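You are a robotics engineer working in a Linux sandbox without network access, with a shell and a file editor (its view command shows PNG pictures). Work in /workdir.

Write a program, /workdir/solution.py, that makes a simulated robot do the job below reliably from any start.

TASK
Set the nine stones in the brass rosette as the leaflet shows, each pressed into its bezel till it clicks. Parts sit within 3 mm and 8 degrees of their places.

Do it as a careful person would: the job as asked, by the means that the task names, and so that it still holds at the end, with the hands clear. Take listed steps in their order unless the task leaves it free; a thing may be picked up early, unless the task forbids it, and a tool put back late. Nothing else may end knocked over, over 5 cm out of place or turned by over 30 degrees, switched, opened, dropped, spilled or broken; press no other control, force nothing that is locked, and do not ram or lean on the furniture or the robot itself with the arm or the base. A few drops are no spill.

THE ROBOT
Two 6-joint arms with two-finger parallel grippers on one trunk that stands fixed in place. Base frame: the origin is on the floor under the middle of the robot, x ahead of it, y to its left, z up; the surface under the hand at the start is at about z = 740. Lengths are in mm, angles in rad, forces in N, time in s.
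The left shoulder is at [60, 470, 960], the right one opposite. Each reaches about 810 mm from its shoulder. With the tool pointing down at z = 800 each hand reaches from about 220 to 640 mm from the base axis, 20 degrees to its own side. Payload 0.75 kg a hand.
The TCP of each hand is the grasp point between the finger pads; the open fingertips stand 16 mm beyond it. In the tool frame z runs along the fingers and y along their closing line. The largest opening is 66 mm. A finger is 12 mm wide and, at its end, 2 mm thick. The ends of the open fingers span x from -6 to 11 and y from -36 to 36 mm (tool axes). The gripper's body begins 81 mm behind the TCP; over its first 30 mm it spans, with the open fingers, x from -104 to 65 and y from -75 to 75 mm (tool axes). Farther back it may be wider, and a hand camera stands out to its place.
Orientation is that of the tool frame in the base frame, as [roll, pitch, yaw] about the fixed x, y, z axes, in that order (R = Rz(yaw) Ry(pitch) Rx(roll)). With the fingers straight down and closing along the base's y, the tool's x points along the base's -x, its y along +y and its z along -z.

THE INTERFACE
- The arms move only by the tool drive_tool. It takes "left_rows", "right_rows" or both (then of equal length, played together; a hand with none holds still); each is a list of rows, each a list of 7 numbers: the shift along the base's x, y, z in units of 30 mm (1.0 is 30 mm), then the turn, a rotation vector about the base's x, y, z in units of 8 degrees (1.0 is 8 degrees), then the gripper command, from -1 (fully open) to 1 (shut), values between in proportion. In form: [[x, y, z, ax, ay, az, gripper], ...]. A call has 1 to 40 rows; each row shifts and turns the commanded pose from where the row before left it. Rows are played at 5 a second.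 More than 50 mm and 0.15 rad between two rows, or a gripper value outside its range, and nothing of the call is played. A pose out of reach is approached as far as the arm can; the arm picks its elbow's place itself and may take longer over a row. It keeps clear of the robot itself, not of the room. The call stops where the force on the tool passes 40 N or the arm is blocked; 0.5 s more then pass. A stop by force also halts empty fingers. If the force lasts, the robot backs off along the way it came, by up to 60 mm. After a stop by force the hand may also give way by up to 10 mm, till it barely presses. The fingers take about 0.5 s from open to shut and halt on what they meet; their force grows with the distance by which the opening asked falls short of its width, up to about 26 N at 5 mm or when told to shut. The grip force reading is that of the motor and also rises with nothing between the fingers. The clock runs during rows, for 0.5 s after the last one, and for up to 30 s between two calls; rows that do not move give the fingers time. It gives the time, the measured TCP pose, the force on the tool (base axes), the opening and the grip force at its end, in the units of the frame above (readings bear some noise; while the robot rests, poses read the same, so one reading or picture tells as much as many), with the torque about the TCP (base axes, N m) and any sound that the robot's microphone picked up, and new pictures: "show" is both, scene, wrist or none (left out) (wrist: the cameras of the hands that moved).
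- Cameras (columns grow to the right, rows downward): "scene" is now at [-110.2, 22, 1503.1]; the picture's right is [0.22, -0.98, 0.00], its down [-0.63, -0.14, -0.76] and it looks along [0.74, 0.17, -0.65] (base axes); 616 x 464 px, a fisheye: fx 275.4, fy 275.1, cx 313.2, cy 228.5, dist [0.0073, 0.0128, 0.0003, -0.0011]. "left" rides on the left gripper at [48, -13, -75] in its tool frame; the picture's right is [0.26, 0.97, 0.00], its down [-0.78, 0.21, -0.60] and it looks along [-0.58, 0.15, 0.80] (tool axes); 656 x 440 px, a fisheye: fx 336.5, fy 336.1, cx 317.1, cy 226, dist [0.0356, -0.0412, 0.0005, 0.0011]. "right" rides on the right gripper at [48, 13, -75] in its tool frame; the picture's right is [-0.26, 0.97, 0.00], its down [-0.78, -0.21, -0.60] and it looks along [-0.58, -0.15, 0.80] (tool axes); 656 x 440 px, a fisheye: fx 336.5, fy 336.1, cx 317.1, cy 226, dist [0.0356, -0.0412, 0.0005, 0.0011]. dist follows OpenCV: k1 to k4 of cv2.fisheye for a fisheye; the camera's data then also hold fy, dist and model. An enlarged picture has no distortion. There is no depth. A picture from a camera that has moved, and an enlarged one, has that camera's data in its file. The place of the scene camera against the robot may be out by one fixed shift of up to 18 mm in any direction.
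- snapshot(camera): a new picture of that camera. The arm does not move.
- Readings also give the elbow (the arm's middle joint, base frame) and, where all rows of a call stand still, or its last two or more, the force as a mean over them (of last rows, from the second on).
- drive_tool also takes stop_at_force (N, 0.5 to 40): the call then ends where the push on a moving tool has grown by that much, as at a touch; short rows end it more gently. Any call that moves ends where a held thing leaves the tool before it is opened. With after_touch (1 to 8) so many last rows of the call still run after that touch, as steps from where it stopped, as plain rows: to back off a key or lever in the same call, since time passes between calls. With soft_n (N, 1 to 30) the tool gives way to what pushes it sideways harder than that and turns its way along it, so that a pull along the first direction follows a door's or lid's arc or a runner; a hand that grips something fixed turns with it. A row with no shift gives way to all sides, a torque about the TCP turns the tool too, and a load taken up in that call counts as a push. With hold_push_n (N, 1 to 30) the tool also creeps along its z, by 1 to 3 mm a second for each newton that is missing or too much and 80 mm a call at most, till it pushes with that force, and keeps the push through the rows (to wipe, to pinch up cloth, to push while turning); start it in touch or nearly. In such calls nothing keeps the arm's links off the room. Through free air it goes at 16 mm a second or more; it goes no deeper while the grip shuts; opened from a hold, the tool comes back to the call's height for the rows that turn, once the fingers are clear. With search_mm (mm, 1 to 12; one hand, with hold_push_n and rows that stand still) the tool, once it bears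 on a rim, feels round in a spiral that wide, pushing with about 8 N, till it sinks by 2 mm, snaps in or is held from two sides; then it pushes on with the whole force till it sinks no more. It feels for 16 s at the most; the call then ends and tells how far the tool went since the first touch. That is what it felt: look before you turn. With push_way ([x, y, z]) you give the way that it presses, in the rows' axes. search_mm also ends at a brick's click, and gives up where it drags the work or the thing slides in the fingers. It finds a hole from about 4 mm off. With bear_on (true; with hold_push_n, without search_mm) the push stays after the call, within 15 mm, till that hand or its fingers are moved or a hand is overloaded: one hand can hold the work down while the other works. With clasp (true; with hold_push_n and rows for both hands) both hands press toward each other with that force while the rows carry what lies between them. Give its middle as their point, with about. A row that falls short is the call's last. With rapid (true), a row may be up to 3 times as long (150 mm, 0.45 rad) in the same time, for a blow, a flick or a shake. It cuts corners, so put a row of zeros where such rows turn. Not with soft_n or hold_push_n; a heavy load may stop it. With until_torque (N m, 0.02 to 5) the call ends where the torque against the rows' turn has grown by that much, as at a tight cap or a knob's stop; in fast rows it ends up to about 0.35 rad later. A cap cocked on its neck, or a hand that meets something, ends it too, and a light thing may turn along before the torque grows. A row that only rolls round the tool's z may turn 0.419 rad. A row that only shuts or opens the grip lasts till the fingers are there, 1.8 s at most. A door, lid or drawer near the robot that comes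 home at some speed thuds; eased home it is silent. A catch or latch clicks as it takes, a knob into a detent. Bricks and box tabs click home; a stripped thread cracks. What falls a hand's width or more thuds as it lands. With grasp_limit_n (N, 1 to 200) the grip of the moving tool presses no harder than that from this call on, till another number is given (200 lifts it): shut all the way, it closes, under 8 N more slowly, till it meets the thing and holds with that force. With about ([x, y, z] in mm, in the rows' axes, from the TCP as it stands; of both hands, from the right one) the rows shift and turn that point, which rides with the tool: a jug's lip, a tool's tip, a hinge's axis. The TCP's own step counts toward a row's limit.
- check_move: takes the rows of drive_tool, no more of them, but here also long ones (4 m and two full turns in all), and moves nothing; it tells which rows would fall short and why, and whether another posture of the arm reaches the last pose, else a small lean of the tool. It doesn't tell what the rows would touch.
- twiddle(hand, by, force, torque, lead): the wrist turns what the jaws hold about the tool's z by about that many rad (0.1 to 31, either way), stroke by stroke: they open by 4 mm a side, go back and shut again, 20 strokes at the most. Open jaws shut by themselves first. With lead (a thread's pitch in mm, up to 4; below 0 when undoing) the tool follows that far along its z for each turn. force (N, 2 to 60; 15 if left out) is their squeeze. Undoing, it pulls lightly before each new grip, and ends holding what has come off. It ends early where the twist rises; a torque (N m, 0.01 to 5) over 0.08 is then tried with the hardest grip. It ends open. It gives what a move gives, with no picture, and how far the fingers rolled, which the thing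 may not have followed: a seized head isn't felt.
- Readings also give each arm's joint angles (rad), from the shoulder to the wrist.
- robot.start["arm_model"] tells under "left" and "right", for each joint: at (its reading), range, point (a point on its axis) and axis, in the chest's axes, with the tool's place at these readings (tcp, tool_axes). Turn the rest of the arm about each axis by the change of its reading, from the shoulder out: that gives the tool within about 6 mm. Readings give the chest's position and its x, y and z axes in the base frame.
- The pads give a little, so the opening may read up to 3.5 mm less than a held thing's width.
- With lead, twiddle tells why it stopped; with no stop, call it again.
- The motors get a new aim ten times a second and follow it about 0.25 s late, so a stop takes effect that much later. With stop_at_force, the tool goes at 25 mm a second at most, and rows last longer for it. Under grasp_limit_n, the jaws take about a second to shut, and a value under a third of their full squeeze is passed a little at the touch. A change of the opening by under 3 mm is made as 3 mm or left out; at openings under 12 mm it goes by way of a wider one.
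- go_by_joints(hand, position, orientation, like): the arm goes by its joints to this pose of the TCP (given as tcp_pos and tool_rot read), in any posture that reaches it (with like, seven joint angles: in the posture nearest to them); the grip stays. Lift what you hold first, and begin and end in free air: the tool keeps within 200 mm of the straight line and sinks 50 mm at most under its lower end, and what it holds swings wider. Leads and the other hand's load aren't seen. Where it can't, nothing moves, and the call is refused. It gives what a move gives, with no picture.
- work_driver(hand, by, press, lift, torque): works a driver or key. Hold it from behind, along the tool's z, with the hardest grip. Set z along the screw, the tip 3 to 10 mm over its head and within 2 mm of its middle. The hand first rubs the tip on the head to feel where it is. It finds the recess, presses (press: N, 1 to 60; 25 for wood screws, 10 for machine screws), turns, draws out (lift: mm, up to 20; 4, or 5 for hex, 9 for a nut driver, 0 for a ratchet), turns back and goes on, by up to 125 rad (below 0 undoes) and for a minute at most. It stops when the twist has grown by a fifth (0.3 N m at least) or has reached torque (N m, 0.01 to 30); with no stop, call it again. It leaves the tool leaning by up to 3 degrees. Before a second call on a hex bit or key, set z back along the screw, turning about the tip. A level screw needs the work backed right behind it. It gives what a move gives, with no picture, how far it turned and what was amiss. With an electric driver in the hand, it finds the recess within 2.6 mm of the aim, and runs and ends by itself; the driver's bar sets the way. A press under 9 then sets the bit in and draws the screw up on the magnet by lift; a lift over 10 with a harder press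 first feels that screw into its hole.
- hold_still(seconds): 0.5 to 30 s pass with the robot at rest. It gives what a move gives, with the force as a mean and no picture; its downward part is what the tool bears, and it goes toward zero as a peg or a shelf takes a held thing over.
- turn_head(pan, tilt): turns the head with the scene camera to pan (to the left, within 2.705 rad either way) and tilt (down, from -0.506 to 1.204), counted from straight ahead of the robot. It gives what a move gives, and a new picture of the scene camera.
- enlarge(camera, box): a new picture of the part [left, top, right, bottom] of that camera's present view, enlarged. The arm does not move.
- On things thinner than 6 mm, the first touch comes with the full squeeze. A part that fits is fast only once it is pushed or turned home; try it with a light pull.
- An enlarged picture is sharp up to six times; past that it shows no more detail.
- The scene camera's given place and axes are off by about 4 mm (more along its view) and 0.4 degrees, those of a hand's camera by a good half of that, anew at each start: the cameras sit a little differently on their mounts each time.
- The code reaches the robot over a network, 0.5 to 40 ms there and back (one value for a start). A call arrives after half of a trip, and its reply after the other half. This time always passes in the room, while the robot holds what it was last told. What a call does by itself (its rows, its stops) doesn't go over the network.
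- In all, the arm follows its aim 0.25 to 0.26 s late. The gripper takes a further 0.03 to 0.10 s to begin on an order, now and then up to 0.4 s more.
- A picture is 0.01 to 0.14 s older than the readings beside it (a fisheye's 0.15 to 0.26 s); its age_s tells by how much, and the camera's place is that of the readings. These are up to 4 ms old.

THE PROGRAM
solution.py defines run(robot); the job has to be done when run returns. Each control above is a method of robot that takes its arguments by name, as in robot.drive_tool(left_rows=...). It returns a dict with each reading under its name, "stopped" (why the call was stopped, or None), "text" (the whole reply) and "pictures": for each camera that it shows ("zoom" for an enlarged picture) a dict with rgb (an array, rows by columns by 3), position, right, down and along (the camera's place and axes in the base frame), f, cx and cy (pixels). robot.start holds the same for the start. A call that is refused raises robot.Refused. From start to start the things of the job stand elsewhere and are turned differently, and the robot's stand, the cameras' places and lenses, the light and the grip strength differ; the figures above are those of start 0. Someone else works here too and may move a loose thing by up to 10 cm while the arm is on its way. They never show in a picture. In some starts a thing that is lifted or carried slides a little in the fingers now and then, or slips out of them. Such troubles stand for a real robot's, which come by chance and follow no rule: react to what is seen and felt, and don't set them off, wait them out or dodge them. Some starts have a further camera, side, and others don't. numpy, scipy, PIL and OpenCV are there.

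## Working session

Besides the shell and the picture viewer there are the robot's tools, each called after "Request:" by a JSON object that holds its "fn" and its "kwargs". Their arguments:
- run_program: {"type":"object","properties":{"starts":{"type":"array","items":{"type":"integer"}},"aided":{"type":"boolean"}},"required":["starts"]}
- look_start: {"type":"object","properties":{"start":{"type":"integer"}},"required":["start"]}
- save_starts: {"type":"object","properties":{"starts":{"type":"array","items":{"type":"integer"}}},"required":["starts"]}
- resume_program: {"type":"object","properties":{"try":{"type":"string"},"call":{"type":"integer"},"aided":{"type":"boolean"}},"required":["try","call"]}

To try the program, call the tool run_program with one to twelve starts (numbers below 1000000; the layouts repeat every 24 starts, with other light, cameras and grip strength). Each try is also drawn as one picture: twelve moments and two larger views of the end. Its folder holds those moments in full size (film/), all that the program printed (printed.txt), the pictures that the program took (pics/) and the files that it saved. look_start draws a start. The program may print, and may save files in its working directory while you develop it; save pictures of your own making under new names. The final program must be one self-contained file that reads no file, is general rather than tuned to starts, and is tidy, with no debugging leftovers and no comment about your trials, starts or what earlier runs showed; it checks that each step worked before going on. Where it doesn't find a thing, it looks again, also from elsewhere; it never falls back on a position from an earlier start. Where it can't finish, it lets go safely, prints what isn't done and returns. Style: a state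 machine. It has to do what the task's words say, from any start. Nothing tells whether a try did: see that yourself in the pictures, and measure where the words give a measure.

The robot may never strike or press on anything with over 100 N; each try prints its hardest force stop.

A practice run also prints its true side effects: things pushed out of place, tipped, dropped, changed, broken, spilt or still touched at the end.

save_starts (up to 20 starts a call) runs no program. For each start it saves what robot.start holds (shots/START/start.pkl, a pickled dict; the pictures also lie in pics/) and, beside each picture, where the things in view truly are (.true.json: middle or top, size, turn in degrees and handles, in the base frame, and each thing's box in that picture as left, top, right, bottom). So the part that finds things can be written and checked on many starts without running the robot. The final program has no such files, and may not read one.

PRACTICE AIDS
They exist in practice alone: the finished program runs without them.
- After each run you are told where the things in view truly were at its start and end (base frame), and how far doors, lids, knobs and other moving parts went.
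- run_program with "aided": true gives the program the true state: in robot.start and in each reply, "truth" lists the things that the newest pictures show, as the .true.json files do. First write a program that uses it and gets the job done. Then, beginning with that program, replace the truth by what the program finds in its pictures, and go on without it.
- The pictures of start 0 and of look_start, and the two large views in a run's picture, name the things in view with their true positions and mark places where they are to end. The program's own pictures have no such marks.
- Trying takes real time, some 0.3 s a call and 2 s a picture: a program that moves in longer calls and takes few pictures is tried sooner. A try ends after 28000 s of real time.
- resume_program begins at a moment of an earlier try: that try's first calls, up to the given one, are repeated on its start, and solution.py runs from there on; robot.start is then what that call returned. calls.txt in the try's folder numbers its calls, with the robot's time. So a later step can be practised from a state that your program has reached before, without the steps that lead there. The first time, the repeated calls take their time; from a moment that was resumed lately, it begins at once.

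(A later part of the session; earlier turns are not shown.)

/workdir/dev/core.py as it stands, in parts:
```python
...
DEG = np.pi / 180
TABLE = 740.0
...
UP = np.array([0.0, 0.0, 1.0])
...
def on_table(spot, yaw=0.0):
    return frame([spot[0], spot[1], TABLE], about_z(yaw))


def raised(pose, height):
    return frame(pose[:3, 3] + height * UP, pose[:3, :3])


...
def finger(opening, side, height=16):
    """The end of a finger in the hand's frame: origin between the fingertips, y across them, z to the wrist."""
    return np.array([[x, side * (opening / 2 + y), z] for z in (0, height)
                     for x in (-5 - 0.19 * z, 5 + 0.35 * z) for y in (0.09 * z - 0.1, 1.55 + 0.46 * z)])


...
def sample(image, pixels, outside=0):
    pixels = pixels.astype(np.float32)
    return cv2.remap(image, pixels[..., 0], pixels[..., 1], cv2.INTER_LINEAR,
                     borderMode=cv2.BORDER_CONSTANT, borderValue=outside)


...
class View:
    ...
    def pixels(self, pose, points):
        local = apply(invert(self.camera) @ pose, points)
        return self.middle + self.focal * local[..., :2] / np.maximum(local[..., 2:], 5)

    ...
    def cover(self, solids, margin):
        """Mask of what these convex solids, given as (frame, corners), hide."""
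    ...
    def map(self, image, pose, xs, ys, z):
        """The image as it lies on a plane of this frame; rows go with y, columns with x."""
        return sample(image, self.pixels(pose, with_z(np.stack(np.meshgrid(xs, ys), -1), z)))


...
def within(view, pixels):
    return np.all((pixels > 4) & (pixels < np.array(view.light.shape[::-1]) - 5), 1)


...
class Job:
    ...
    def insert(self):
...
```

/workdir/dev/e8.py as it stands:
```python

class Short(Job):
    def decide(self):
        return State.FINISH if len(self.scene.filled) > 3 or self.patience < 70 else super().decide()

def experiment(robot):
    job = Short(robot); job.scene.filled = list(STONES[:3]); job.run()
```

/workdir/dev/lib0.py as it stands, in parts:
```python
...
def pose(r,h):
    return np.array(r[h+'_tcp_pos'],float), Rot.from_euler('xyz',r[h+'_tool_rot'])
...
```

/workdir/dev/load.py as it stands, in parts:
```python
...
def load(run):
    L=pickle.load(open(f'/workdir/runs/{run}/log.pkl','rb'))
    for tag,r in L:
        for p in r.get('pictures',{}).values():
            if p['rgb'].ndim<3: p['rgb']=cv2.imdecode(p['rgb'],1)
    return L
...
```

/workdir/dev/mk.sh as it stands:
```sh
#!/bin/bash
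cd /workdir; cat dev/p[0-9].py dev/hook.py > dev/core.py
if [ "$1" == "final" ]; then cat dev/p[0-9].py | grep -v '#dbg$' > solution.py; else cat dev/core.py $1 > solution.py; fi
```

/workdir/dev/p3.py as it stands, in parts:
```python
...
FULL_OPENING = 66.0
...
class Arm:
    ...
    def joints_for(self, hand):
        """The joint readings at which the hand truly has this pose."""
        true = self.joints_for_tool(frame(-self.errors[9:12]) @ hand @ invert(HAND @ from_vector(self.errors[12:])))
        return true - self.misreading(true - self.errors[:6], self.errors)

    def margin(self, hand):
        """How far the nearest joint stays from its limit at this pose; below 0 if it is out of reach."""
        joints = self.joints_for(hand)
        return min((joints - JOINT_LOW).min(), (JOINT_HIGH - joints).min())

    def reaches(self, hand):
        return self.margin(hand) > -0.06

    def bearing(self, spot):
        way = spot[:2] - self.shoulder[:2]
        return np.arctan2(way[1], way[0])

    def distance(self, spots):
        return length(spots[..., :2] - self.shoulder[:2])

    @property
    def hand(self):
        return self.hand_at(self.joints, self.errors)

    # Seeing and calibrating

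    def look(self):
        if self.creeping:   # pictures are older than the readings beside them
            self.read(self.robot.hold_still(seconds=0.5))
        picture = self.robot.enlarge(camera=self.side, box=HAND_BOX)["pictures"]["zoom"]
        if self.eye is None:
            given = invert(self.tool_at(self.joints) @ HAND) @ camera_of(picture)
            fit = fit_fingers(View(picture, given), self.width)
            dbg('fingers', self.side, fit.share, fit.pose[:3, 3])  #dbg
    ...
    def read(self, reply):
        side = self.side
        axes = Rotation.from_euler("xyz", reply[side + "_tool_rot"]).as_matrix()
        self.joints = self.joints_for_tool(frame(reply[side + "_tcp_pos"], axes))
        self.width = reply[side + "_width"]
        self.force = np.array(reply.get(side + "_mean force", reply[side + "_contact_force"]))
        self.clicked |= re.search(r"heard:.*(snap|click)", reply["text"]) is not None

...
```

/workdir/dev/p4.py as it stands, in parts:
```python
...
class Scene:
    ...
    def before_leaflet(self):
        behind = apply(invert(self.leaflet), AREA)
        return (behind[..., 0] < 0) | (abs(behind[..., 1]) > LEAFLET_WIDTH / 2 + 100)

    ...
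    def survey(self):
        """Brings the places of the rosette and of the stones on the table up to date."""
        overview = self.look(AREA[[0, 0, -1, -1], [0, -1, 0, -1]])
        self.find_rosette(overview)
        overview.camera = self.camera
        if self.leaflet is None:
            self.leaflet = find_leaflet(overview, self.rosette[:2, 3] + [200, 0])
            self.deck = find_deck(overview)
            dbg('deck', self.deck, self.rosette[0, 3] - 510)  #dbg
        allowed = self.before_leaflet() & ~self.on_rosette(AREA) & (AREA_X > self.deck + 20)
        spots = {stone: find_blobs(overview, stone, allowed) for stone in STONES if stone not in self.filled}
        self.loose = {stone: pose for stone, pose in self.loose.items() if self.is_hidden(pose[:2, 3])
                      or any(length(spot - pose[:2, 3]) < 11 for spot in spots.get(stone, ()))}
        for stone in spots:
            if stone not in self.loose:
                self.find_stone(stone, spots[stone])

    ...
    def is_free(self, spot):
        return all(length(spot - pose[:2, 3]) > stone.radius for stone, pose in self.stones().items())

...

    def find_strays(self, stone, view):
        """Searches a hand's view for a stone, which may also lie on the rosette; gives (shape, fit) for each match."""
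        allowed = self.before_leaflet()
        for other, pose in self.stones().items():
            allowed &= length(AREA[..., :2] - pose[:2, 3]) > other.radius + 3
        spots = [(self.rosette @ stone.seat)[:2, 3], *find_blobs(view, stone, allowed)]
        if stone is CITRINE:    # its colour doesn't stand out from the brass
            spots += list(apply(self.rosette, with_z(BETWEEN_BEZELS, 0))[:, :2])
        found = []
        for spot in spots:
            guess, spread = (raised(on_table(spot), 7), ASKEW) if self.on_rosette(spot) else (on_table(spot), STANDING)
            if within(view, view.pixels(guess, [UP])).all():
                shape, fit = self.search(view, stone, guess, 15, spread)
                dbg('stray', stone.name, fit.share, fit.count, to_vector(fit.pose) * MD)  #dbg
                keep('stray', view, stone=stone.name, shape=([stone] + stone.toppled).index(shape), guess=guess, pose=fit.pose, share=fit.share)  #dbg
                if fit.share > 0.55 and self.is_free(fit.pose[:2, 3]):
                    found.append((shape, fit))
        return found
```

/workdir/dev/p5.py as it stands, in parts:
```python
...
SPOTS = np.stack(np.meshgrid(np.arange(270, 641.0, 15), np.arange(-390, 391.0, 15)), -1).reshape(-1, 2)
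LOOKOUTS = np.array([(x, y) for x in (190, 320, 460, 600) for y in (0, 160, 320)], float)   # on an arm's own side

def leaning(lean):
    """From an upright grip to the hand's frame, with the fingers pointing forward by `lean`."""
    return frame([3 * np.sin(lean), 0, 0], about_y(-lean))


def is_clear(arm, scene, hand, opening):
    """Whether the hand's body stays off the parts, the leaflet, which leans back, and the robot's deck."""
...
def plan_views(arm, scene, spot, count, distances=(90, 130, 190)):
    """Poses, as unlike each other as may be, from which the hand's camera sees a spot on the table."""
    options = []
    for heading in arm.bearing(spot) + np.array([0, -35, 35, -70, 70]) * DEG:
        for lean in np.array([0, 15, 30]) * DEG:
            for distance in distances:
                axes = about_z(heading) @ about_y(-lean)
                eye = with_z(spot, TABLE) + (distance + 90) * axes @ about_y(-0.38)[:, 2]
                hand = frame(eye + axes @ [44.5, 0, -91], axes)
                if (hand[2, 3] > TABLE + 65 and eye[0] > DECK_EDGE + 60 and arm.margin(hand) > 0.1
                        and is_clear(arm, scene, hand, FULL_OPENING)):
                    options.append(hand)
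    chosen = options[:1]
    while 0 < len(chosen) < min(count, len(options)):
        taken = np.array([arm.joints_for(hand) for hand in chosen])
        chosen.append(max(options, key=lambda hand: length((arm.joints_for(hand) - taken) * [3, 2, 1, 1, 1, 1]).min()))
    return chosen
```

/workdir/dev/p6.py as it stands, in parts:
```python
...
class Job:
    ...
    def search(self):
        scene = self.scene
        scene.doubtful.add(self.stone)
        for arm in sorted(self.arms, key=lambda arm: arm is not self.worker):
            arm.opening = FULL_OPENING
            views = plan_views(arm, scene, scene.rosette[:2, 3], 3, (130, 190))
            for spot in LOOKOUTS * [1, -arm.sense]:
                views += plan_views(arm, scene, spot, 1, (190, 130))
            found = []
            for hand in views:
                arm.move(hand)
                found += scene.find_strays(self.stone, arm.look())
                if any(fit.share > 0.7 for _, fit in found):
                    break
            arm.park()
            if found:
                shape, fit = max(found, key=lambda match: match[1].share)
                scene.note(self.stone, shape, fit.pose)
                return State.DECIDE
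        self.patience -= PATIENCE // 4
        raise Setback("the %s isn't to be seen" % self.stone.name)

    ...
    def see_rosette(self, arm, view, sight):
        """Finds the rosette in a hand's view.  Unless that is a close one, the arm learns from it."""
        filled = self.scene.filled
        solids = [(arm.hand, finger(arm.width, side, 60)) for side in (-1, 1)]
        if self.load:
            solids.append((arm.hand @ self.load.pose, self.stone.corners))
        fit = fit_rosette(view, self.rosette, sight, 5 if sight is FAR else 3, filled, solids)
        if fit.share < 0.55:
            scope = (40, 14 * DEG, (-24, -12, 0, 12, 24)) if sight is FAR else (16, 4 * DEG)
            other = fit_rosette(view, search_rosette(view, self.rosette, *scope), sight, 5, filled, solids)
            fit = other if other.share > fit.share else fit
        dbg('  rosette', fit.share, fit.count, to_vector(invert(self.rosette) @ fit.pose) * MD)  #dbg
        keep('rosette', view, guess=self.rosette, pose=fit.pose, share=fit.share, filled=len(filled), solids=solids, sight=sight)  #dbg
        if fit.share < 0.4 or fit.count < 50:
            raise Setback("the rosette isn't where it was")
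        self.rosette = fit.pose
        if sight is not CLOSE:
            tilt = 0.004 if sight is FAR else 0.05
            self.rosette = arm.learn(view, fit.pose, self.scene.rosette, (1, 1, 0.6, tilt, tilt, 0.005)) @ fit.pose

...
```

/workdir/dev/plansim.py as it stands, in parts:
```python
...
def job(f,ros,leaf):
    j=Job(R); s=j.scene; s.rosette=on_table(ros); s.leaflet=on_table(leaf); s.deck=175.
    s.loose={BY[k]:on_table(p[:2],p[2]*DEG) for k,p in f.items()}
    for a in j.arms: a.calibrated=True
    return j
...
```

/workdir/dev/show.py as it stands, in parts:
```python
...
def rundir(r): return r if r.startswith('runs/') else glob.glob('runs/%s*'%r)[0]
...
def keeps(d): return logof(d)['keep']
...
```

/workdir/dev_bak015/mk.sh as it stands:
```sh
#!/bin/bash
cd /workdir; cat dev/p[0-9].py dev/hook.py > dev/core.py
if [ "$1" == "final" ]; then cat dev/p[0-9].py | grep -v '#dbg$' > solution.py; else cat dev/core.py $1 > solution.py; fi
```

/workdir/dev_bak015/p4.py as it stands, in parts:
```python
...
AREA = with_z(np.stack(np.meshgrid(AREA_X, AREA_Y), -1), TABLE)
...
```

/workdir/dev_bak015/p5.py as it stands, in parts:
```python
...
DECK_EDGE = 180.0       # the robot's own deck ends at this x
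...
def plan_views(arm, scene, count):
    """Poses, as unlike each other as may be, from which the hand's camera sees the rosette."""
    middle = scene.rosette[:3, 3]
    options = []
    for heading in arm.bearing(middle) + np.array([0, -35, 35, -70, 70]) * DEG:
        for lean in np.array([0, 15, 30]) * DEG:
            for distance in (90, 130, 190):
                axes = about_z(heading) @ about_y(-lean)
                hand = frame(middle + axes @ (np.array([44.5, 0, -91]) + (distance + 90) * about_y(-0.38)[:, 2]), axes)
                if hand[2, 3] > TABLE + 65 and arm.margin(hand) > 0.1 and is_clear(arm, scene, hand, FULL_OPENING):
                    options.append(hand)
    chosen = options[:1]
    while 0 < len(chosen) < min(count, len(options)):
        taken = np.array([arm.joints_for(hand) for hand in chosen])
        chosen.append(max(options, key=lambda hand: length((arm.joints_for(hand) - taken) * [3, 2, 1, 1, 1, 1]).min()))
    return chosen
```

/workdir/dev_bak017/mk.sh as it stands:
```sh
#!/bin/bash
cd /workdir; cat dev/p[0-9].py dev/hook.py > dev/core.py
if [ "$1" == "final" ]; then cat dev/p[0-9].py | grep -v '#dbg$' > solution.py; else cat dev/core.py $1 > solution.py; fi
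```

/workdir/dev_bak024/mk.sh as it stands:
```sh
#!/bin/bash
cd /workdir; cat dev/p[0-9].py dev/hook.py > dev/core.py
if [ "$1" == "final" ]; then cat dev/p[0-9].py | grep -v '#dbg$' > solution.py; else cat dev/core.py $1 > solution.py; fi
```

```bash
cd /workdir && grep "deck\|== S[EH]\|shift\|take\|  stone\|SETBACK\|stray onyx hexagon 0.[5-9]\|scene onyx" runs/038_start41/dbg.txt | cut -c1-130 | head -48; python3 - <<'EOF'
import sys; sys.path.insert(0,'dev')
from show import *
d=rundir('038'); cs=sorted({k['call'] for k in keeps(d) if k['kind']=='stray'})[:6]; print(cs)
import os; os.system('python3 dev/show.py 038 '+' '.join(map(str,cs)))
EOF
```

```text
5 deck 185.00 -105.84
35 == SEARCH onyx hexagon
46 stray onyx hexagon 0.50 58 [314.57  40.7  739.77   0.02  -0.01 151.86]
46 stray onyx hexagon 0.53 93 [177.52  48.62 739.83  -0.     0.   -11.22]
50 stray onyx hexagon 0.51 70 [428.45 -53.31 747.15   6.82  -5.84  66.74]
50 stray onyx hexagon 0.52 66 [462.75 -29.71 747.01  10.35   0.32 -62.89]
54 stray onyx hexagon 0.50 80 [ 390.11 -396.81  740.07   -0.     -0.01  -50.98]
54 stray onyx hexagon 0.60 84 [ 399.92 -161.4   747.99    5.66    0.22  -40.29]
60 stray onyx hexagon 0.60 75 [ 521.8  -196.86  740.15   -0.      0.    128.67]
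62 stray onyx hexagon 0.63 90 [602.01 119.12 739.56  -0.06   0.01 152.08]
67 == SHIFT onyx hexagon
67 shift left 20.00 [330.   0.]
67 take left risk 0.14 width 29.58 q [ 0.55  1.16  0.67  0.12  1.05 -0.48]
69   stone 0.00 0 [0. 0. 0. 0. 0. 0.] 2
69 SETBACK the onyx hexagon isn't where it was
73 == SEARCH onyx hexagon
84 stray onyx hexagon 0.53 94 [177.87  48.85 739.8    0.     0.02 -14.02]
92 stray onyx hexagon 0.62 88 [ 400.04 -161.31  747.17    5.27    1.21  -39.75]
96 stray onyx hexagon 0.51 98 [403.07 -59.18 746.86  -1.14  -0.5   60.59]
98 stray onyx hexagon 0.58 71 [ 528.73 -191.41  740.74   -0.      0.    131.03]
100 stray onyx hexagon 0.69 98 [600.03 115.15 739.4   -0.06   0.01 151.75]
105 == SHIFT onyx hexagon
105 shift left 25.00 [330.   0.]
105 take left risk 0.14 width 29.58 q [ 0.55  1.08  0.85  0.19  0.87 -0.55]
107   stone 0.00 0 [0. 0. 0. 0. 0. 0.] 2
107 SETBACK the onyx hexagon isn't where it was
111 == SEARCH onyx hexagon
122 stray onyx hexagon 0.53 93 [177.53  48.7  739.73   0.     0.02 -14.4 ]
126 stray onyx hexagon 0.53 100 [ 426.47  -52.23  747.32   -1.95    6.33 -108.78]
130 stray onyx hexagon 0.61 85 [ 401.11 -161.21  748.05   12.05   -3.32  -40.86]
132 stray onyx hexagon 0.51 86 [ 559.05  -73.47  740.03    0.01    0.   -117.28]
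136 stray onyx hexagon 0.61 75 [ 524.5  -188.98  740.14   -0.01    0.    128.27]
138 stray onyx hexagon 0.63 90 [602.63 115.26 739.43  -0.06   0.01 151.51]
143 == SHIFT onyx hexagon
143 shift left 25.00 [330.   0.]
143 take left risk 0.14 width 29.58 q [ 0.54  1.1   0.83  0.19  0.89 -0.55]
145   stone 0.00 0 [0. 0. 0. 0. 0. 0.] 2
145 SETBACK the onyx hexagon isn't where it was
149 == SEARCH onyx hexagon
160 stray onyx hexagon 0.52 56 [309.32  35.47 739.83   0.02  -0.01 154.31]
160 stray onyx hexagon 0.51 90 [177.42  47.64 739.75  -0.     0.01 -11.28]
168 stray onyx hexagon 0.64 98 [ 398.72 -162.86  748.36    4.49   -0.52  -40.85]
174 stray onyx hexagon 0.56 69 [ 529.22 -190.2   740.3    -0.02    0.01  127.8 ]
176 stray onyx hexagon 0.70 99 [599.03 116.15 739.56  -0.03   0.01 152.43]
181 == SHIFT onyx hexagon
181 shift left 20.00 [330.   0.]
181 take left risk 0.14 width 29.58 q [ 0.56  1.15  0.68  0.12  1.04 -0.47]
183   stone 0.00 0 [0. 0. 0. 0. 0. 0.] 2
[37, 39, 42, 44, 46, 48]
```

View /workdir/pics/show.png

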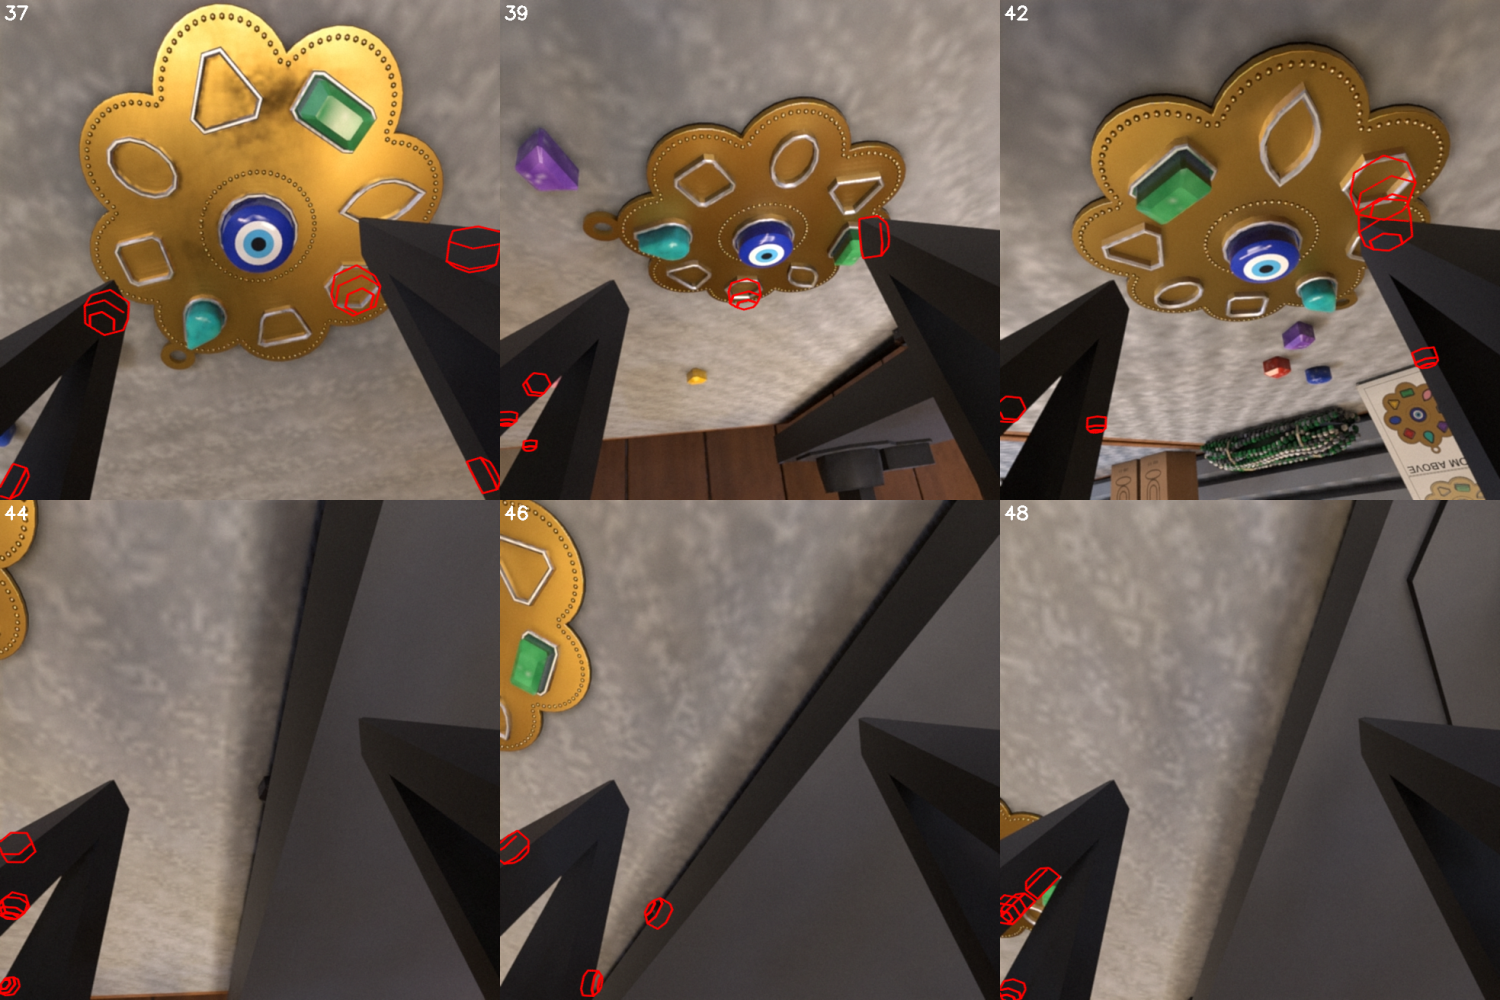

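```bash
cd /workdir && cat > dev/ed.py <<'EOF'
def sub(p, *pairs):
    s=open(p).read()
    for a,b in pairs:
        assert s.count(a)==1,(p,a,s.count(a))
        s=s.replace(a,b)
    open(p,'w').write(s)
EOF
python3 - <<'EOF'
import sys; sys.path.insert(0,'dev')
from ed import sub
sub('dev/p3.py',
('''    # Seeing and calibrating
''','''    @property
    def fingers(self):
        return [(self.hand, finger(self.width, side, 60)) for side in (-1, 1)]

    # Seeing and calibrating
'''))
sub('dev/p4.py',
("def find_strays(self, stone, view):","def find_strays(self, stone, view, fingers):"),
('''        allowed = self.before_leaflet()
''','''        def in_sight(points):
            return sample(hidden, view.pixels(np.eye(4), np.array(points, ndmin=3) + 9 * UP), 1) == 0

        hidden = view.cover(fingers, 2)
        allowed = self.before_leaflet() & in_sight(AREA)
'''),
("if within(view, view.pixels(guess, [UP])).all():","if in_sight(guess[:3, 3]):"),
("if fit.share > 0.55 and self.is_free(","if fit.share > 0.55 and in_sight(fit.pose[:3, 3]) and self.is_free("))
s=open('dev/p5.py').read()
line=[l for l in s.split('\n') if l.startswith('LOOKOUTS')][0]+'\n'
sub('dev/p5.py',(line,''),
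('''                if (hand[2, 3] > TABLE + 65 and eye[0] > DECK_EDGE + 60 and arm.margin(hand) > 0.1
                        and is_clear(arm, scene, hand, FULL_OPENING)):
''','''                if hand[2, 3] > TABLE + 65 and arm.margin(hand) > 0.1 and is_clear(arm, scene, hand, FULL_OPENING):
'''))
open('dev/p5.py','a').write('''

def plan_search(arm, scene):
    """Poses from which the hand's camera sees the rosette, under the deck's edge, and the arm's side of the table."""
    ys = -arm.sense * np.array([0, 160, 320])
    views = plan_views(arm, scene, scene.rosette[:2, 3], 3, (130, 190))
    views += [raised(on_table((scene.deck + 50, y), np.pi), 75) @ leaning(40 * DEG) for y in ys]
    for spot in np.array([(x, y) for y in ys[::-1] for x in (300, 450, 600)]):
        views += plan_views(arm, scene, spot, 1, (190, 130))
    return [hand for hand in views if arm.reaches(hand) and is_clear(arm, scene, hand, FULL_OPENING)]
''')
sub('dev/p6.py',
('''            views = plan_views(arm, scene, scene.rosette[:2, 3], 3, (130, 190))
            for spot in LOOKOUTS * [1, -arm.sense]:
                views += plan_views(arm, scene, spot, 1, (190, 130))
''',''),
("for hand in views:","for hand in plan_search(arm, scene):"),
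("scene.find_strays(self.stone, arm.look())","scene.find_strays(self.stone, arm.look(), arm.fingers)"),
('''        filled = self.scene.filled
        solids = [(arm.hand, finger(arm.width, side, 60)) for side in (-1, 1)]
''','''        filled, solids = self.scene.filled, arm.fingers
'''))
EOF
dev/mk.sh dev/e8.py; python3 - <<'EOF'
import sys; sys.path.insert(0,'dev')
from plansim import *
j=job(*pickle.load(open('dev/layouts.pkl','rb'))[17])
for a in j.arms:
    for h in plan_search(a,j.scene)[2:7]: print(a.side,h[:3,3],a.joints_for(h),'%.2f'%a.margin(h))
EOF
```

```text
left [497.23 129.9  856.7 ] [ 0.51  0.58  1.45  0.55  0.85 -1.22] 0.45
left [223.07   0.   815.  ] [ 1.    0.94  1.    0.57  1.62 -2.23] 0.28
left [223.07 160.   815.  ] [ 0.8   0.55  1.75  0.49  1.39 -2.57] 0.33
left [223.07 320.   815.  ] [ 0.46  0.34  2.16  0.3   1.3  -2.86] 0.04
left [249.66 351.46 909.03] [ 0.56 -0.32  2.37 -0.    1.09  0.  ] 0.53
right [384.9  -28.96 856.7 ] [ 1.09  0.56  1.48 -0.56  0.84  1.23] 0.44
right [223.07   0.   815.  ] [ 1.    0.94  1.    0.57  1.62 -2.23] 0.28
right [ 223.07 -160.    815.  ] [ 0.8   0.55  1.75  0.49  1.39 -2.57] 0.33
right [ 223.07 -320.    815.  ] [ 0.46  0.34  2.16  0.3   1.3  -2.86] 0.04
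right [ 249.66 -351.46  909.03] [ 0.56 -0.32  2.37  0.    1.09  0.  ] 0.53
```

Request:
{"fn": "resume_program", "kwargs": {"try": "035_start41", "call": 372, "aided": true}}

```text
start 41: the program ran to its end; ended at 677 s after 171 calls; force stops 0; side effects: none; picture: runs/039_start41/film.png
truly, at the start (base frame, mm): turquoise drop stone middle [439.0, 233.0, 748.0], turned -154.0 degrees; carnelian square stone middle [576.0, -234.0, 749.0], turned 141.0 degrees; lapis oval stone middle [643.0, -219.0, 749.0], turned -128.0 degrees; citrine triangle stone middle [411.0, 167.0, 749.0], turned 89.0 degrees; jade oblong stone middle [529.0, 247.0, 749.0], turned -34.0 degrees; rose quartz marquise stone middle [587.0, 147.0, 749.0], turned 80.0 degrees; onyx hexagon stone middle [357.0, 295.0, 749.0], turned 8.0 degrees; amethyst trapeze stone middle [522.0, -177.0, 748.0], turned 72.0 degrees; glass eye cabochon middle [332.0, 24.0, 749.0], turned -120.0 degrees; brass rosette middle [520.0, -10.0, 745.0], turned -90.0 degrees
truly, at the end (base frame, mm): turquoise drop stone middle [465.0, -126.0, 754.0], turned -89.0 degrees; carnelian square stone middle [576.0, -234.0, 749.0], turned 141.0 degrees; lapis oval stone middle [643.0, -219.0, 749.0], turned -128.0 degrees; citrine triangle stone middle [411.0, 167.0, 749.0], turned 89.0 degrees; jade oblong stone middle [330.0, -127.0, 754.0], turned -90.0 degrees; rose quartz marquise stone middle [587.0, 147.0, 749.0], turned 80.0 degrees; onyx hexagon stone middle [396.0, -60.0, 754.0], turned 90.0 degrees; amethyst trapeze stone middle [522.0, -177.0, 748.0], turned 72.0 degrees; glass eye cabochon middle [396.0, -126.0, 754.0], turned -138.0 degrees; brass rosette middle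 [406.0, -126.0, 745.0], turned -90.0 degrees
Not set: lapis oval, rose quartz marquise, carnelian square, amethyst trapeze, citrine triangle.
The rosette lies 0 mm from where it lay at first.
```

```bash
cd /workdir && awk '$1>=35 && $1<=112' runs/039_start41/dbg.txt | grep -v "fallen\|hexagon 0.00" | cut -c1-130 | head -60; python3 - <<'EOF'
import sys; sys.path.insert(0,'dev')
from show import *
d=rundir('039'); K=keeps(d); cs=[44]+[max((k for k in K if k['kind']=='stray'),key=lambda k:k['share'])['call']]+[k['call'] for k in K if k['kind'] in('stone','first')][:3]; print(cs)
import os; os.system('python3 dev/show.py 039 '+' '.join(map(str,cs)))
EOF
```

```text
35 == DECIDE None
35 worker right [ 404.16 -120.31] [738.07   2.36]
35 == SEARCH onyx hexagon
39 stray onyx hexagon 0.42 87 [430.19 -49.77 746.61  -2.92  -8.86 118.86]
48 stray onyx hexagon 0.45 129 [ 165.68 -409.33  737.37   -0.01   -0.02   -9.72]
48 stray onyx hexagon 0.41 112 [ 167.23 -359.42  738.39   -0.02   -0.02   -9.48]
62 stray onyx hexagon 0.42 91 [177.47  50.23 739.72   0.     0.03 -13.34]
69 stray onyx hexagon 0.17 36 [400.49 -12.83 740.05  -0.     0.    93.4 ]
78 stray onyx hexagon 0.72 191 [175.15  54.72 741.61   0.04   0.01 -17.68]
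80 == DECIDE onyx hexagon
80 == SHIFT onyx hexagon
80 shift left 52.00 [ 300. -225.]
80 take left risk 1.47 width 24.69 q [ 0.96  0.98  1.31  0.69  1.54 -2.48]
83   stone 0.76 198 [-1.07 -1.2  -0.66  0.02 -0.01  2.44] 0
83 learn left before [-1.07 -1.2  -1.76  0.02 -0.01  2.44] after [-0.33 -0.61 -0.51  0.01 -0.01  2.36]
85   stone 0.73 184 [-0.66 -0.44  0.06 -0.01  0.01  2.81] 0
86    creep 17.8 way [-1.84 -3.34 -3.5 ] off [ 7.5  14.49] F [ 1.1 -1.5  2.1]
87    creep 14.5 way [-1.46 -3.14 -3.5 ] off [ 6.22 10.96] F [ 1.2 -1.4  2.2]
88    creep 10.8 way [-1.59 -2.29 -3.5 ] off [4.79 8.41] F [ 1.2 -0.2  2.1]
89    creep 7.4 way [-1.71 -2.54 -3.5 ] off [2.4  6.25] F [ 0.5 -1.   1.3]
90    creep 4.7 way [-0.46 -2.22 -2.46] off [2.29 3.6 ] F [ 0.2 -0.4  1.6]
91    creep 3.0 way [-0.85 -1.09 -1.55] off [1.46 3.16] F [ 1.  -1.   1.6]
92    creep 1.2 way [-0.83 -1.5  -1.5 ] off [0.45 0.99] F [ 0.2 -0.8  1.6]
93    creep 0.2 way [-0.4  -0.89 -1.17] off [-0.29  0.6 ] F [ 1.  -0.6  1.6]
93 at grip [-0.5  -0.44 -0.24] [ 1.  -0.6  1.6]
94 gripped 22.30 of 24.69 [ 1.01 -0.27  1.15]
95   first 0.75 [-2.88 -1.41  0.31  0.01 -0.02 -7.05]
99    creep 13.3 way [-0.   -1.11 -3.5 ] off [0.06 1.46] F [-2.2  6.7  1.5]
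100    creep 10.8 way [-0.   -1.31 -3.5 ] off [0.67 1.55] F [-2.9  7.7  2.8]
101    creep 10.8 way [-0.   -1.39 -3.5 ] off [2.01 1.45] F [-2.7  8.   5.1]
102    creep 10.7 way [-0.68 -1.3  -3.5 ] off [2.37 1.49] F [-1.5  7.9  6.5]
102 down [-2.17  1.76 -5.73] [-1.5  7.9  6.5]
104 == SURVEY onyx hexagon
108 scene onyx hexagon 0.89 [ 295.02 -212.18  739.98   -0.41   -0.69  -37.53]
108 == DECIDE onyx hexagon
108 == PICK onyx hexagon
108 take right risk 0.05 width 23.43 q [ 0.84  0.42  2.13 -0.    0.59 -0.12]
110   stone 0.78 238 [-1.06  0.87 -0.61 -0.07 -0.03  0.58] 0
110 learn right before [-1.06  0.87 -1.71 -0.07 -0.03  0.58] after [-0.88  0.79 -1.08 -0.01 -0.04  0.59]
112   stone 0.67 204 [-0.07 -1.47  0.99 -0.04  0.03 -0.05] 0
[44, 78, 83, 85, 95]
```

View /workdir/pics/show.png

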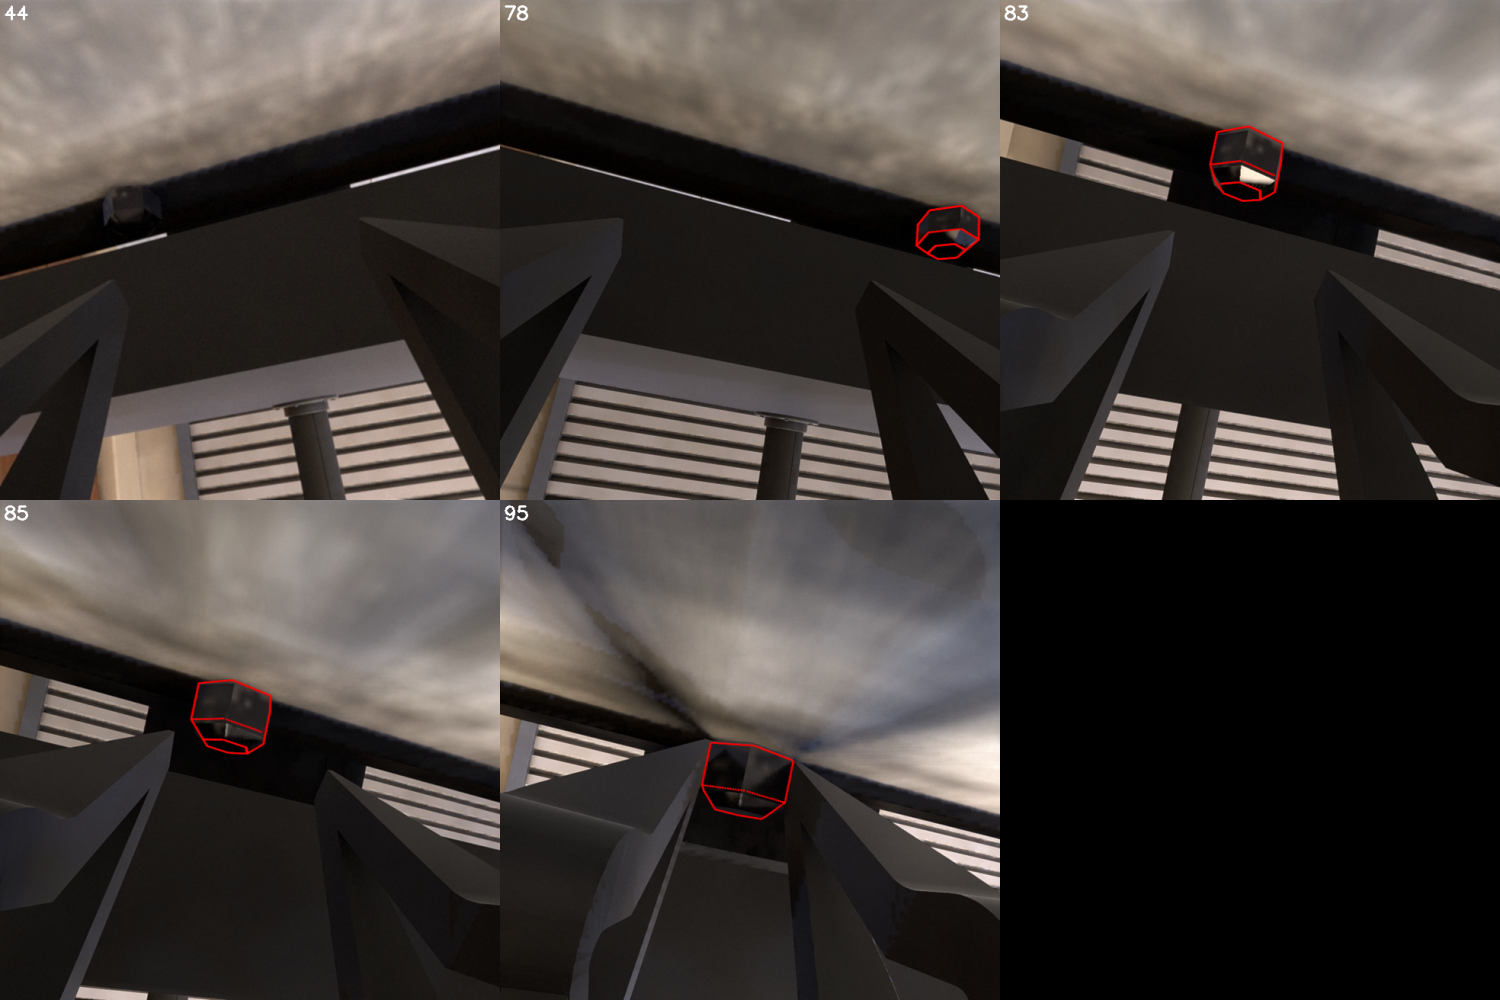

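```bash
cd /workdir && dev/mk.sh final && python3 dev/lint.py; dev/mk.sh && mkdir -p dev_bak040 && cp dev/p[0-9].py dev_bak040/
```

```text
long 1149 121     corners = np.vstack([HAND_BODY, *(finger(opening, side, height) for side in (-1, 1) for height in range(15, 56, 5))])
undefined set()
1725 lines
```

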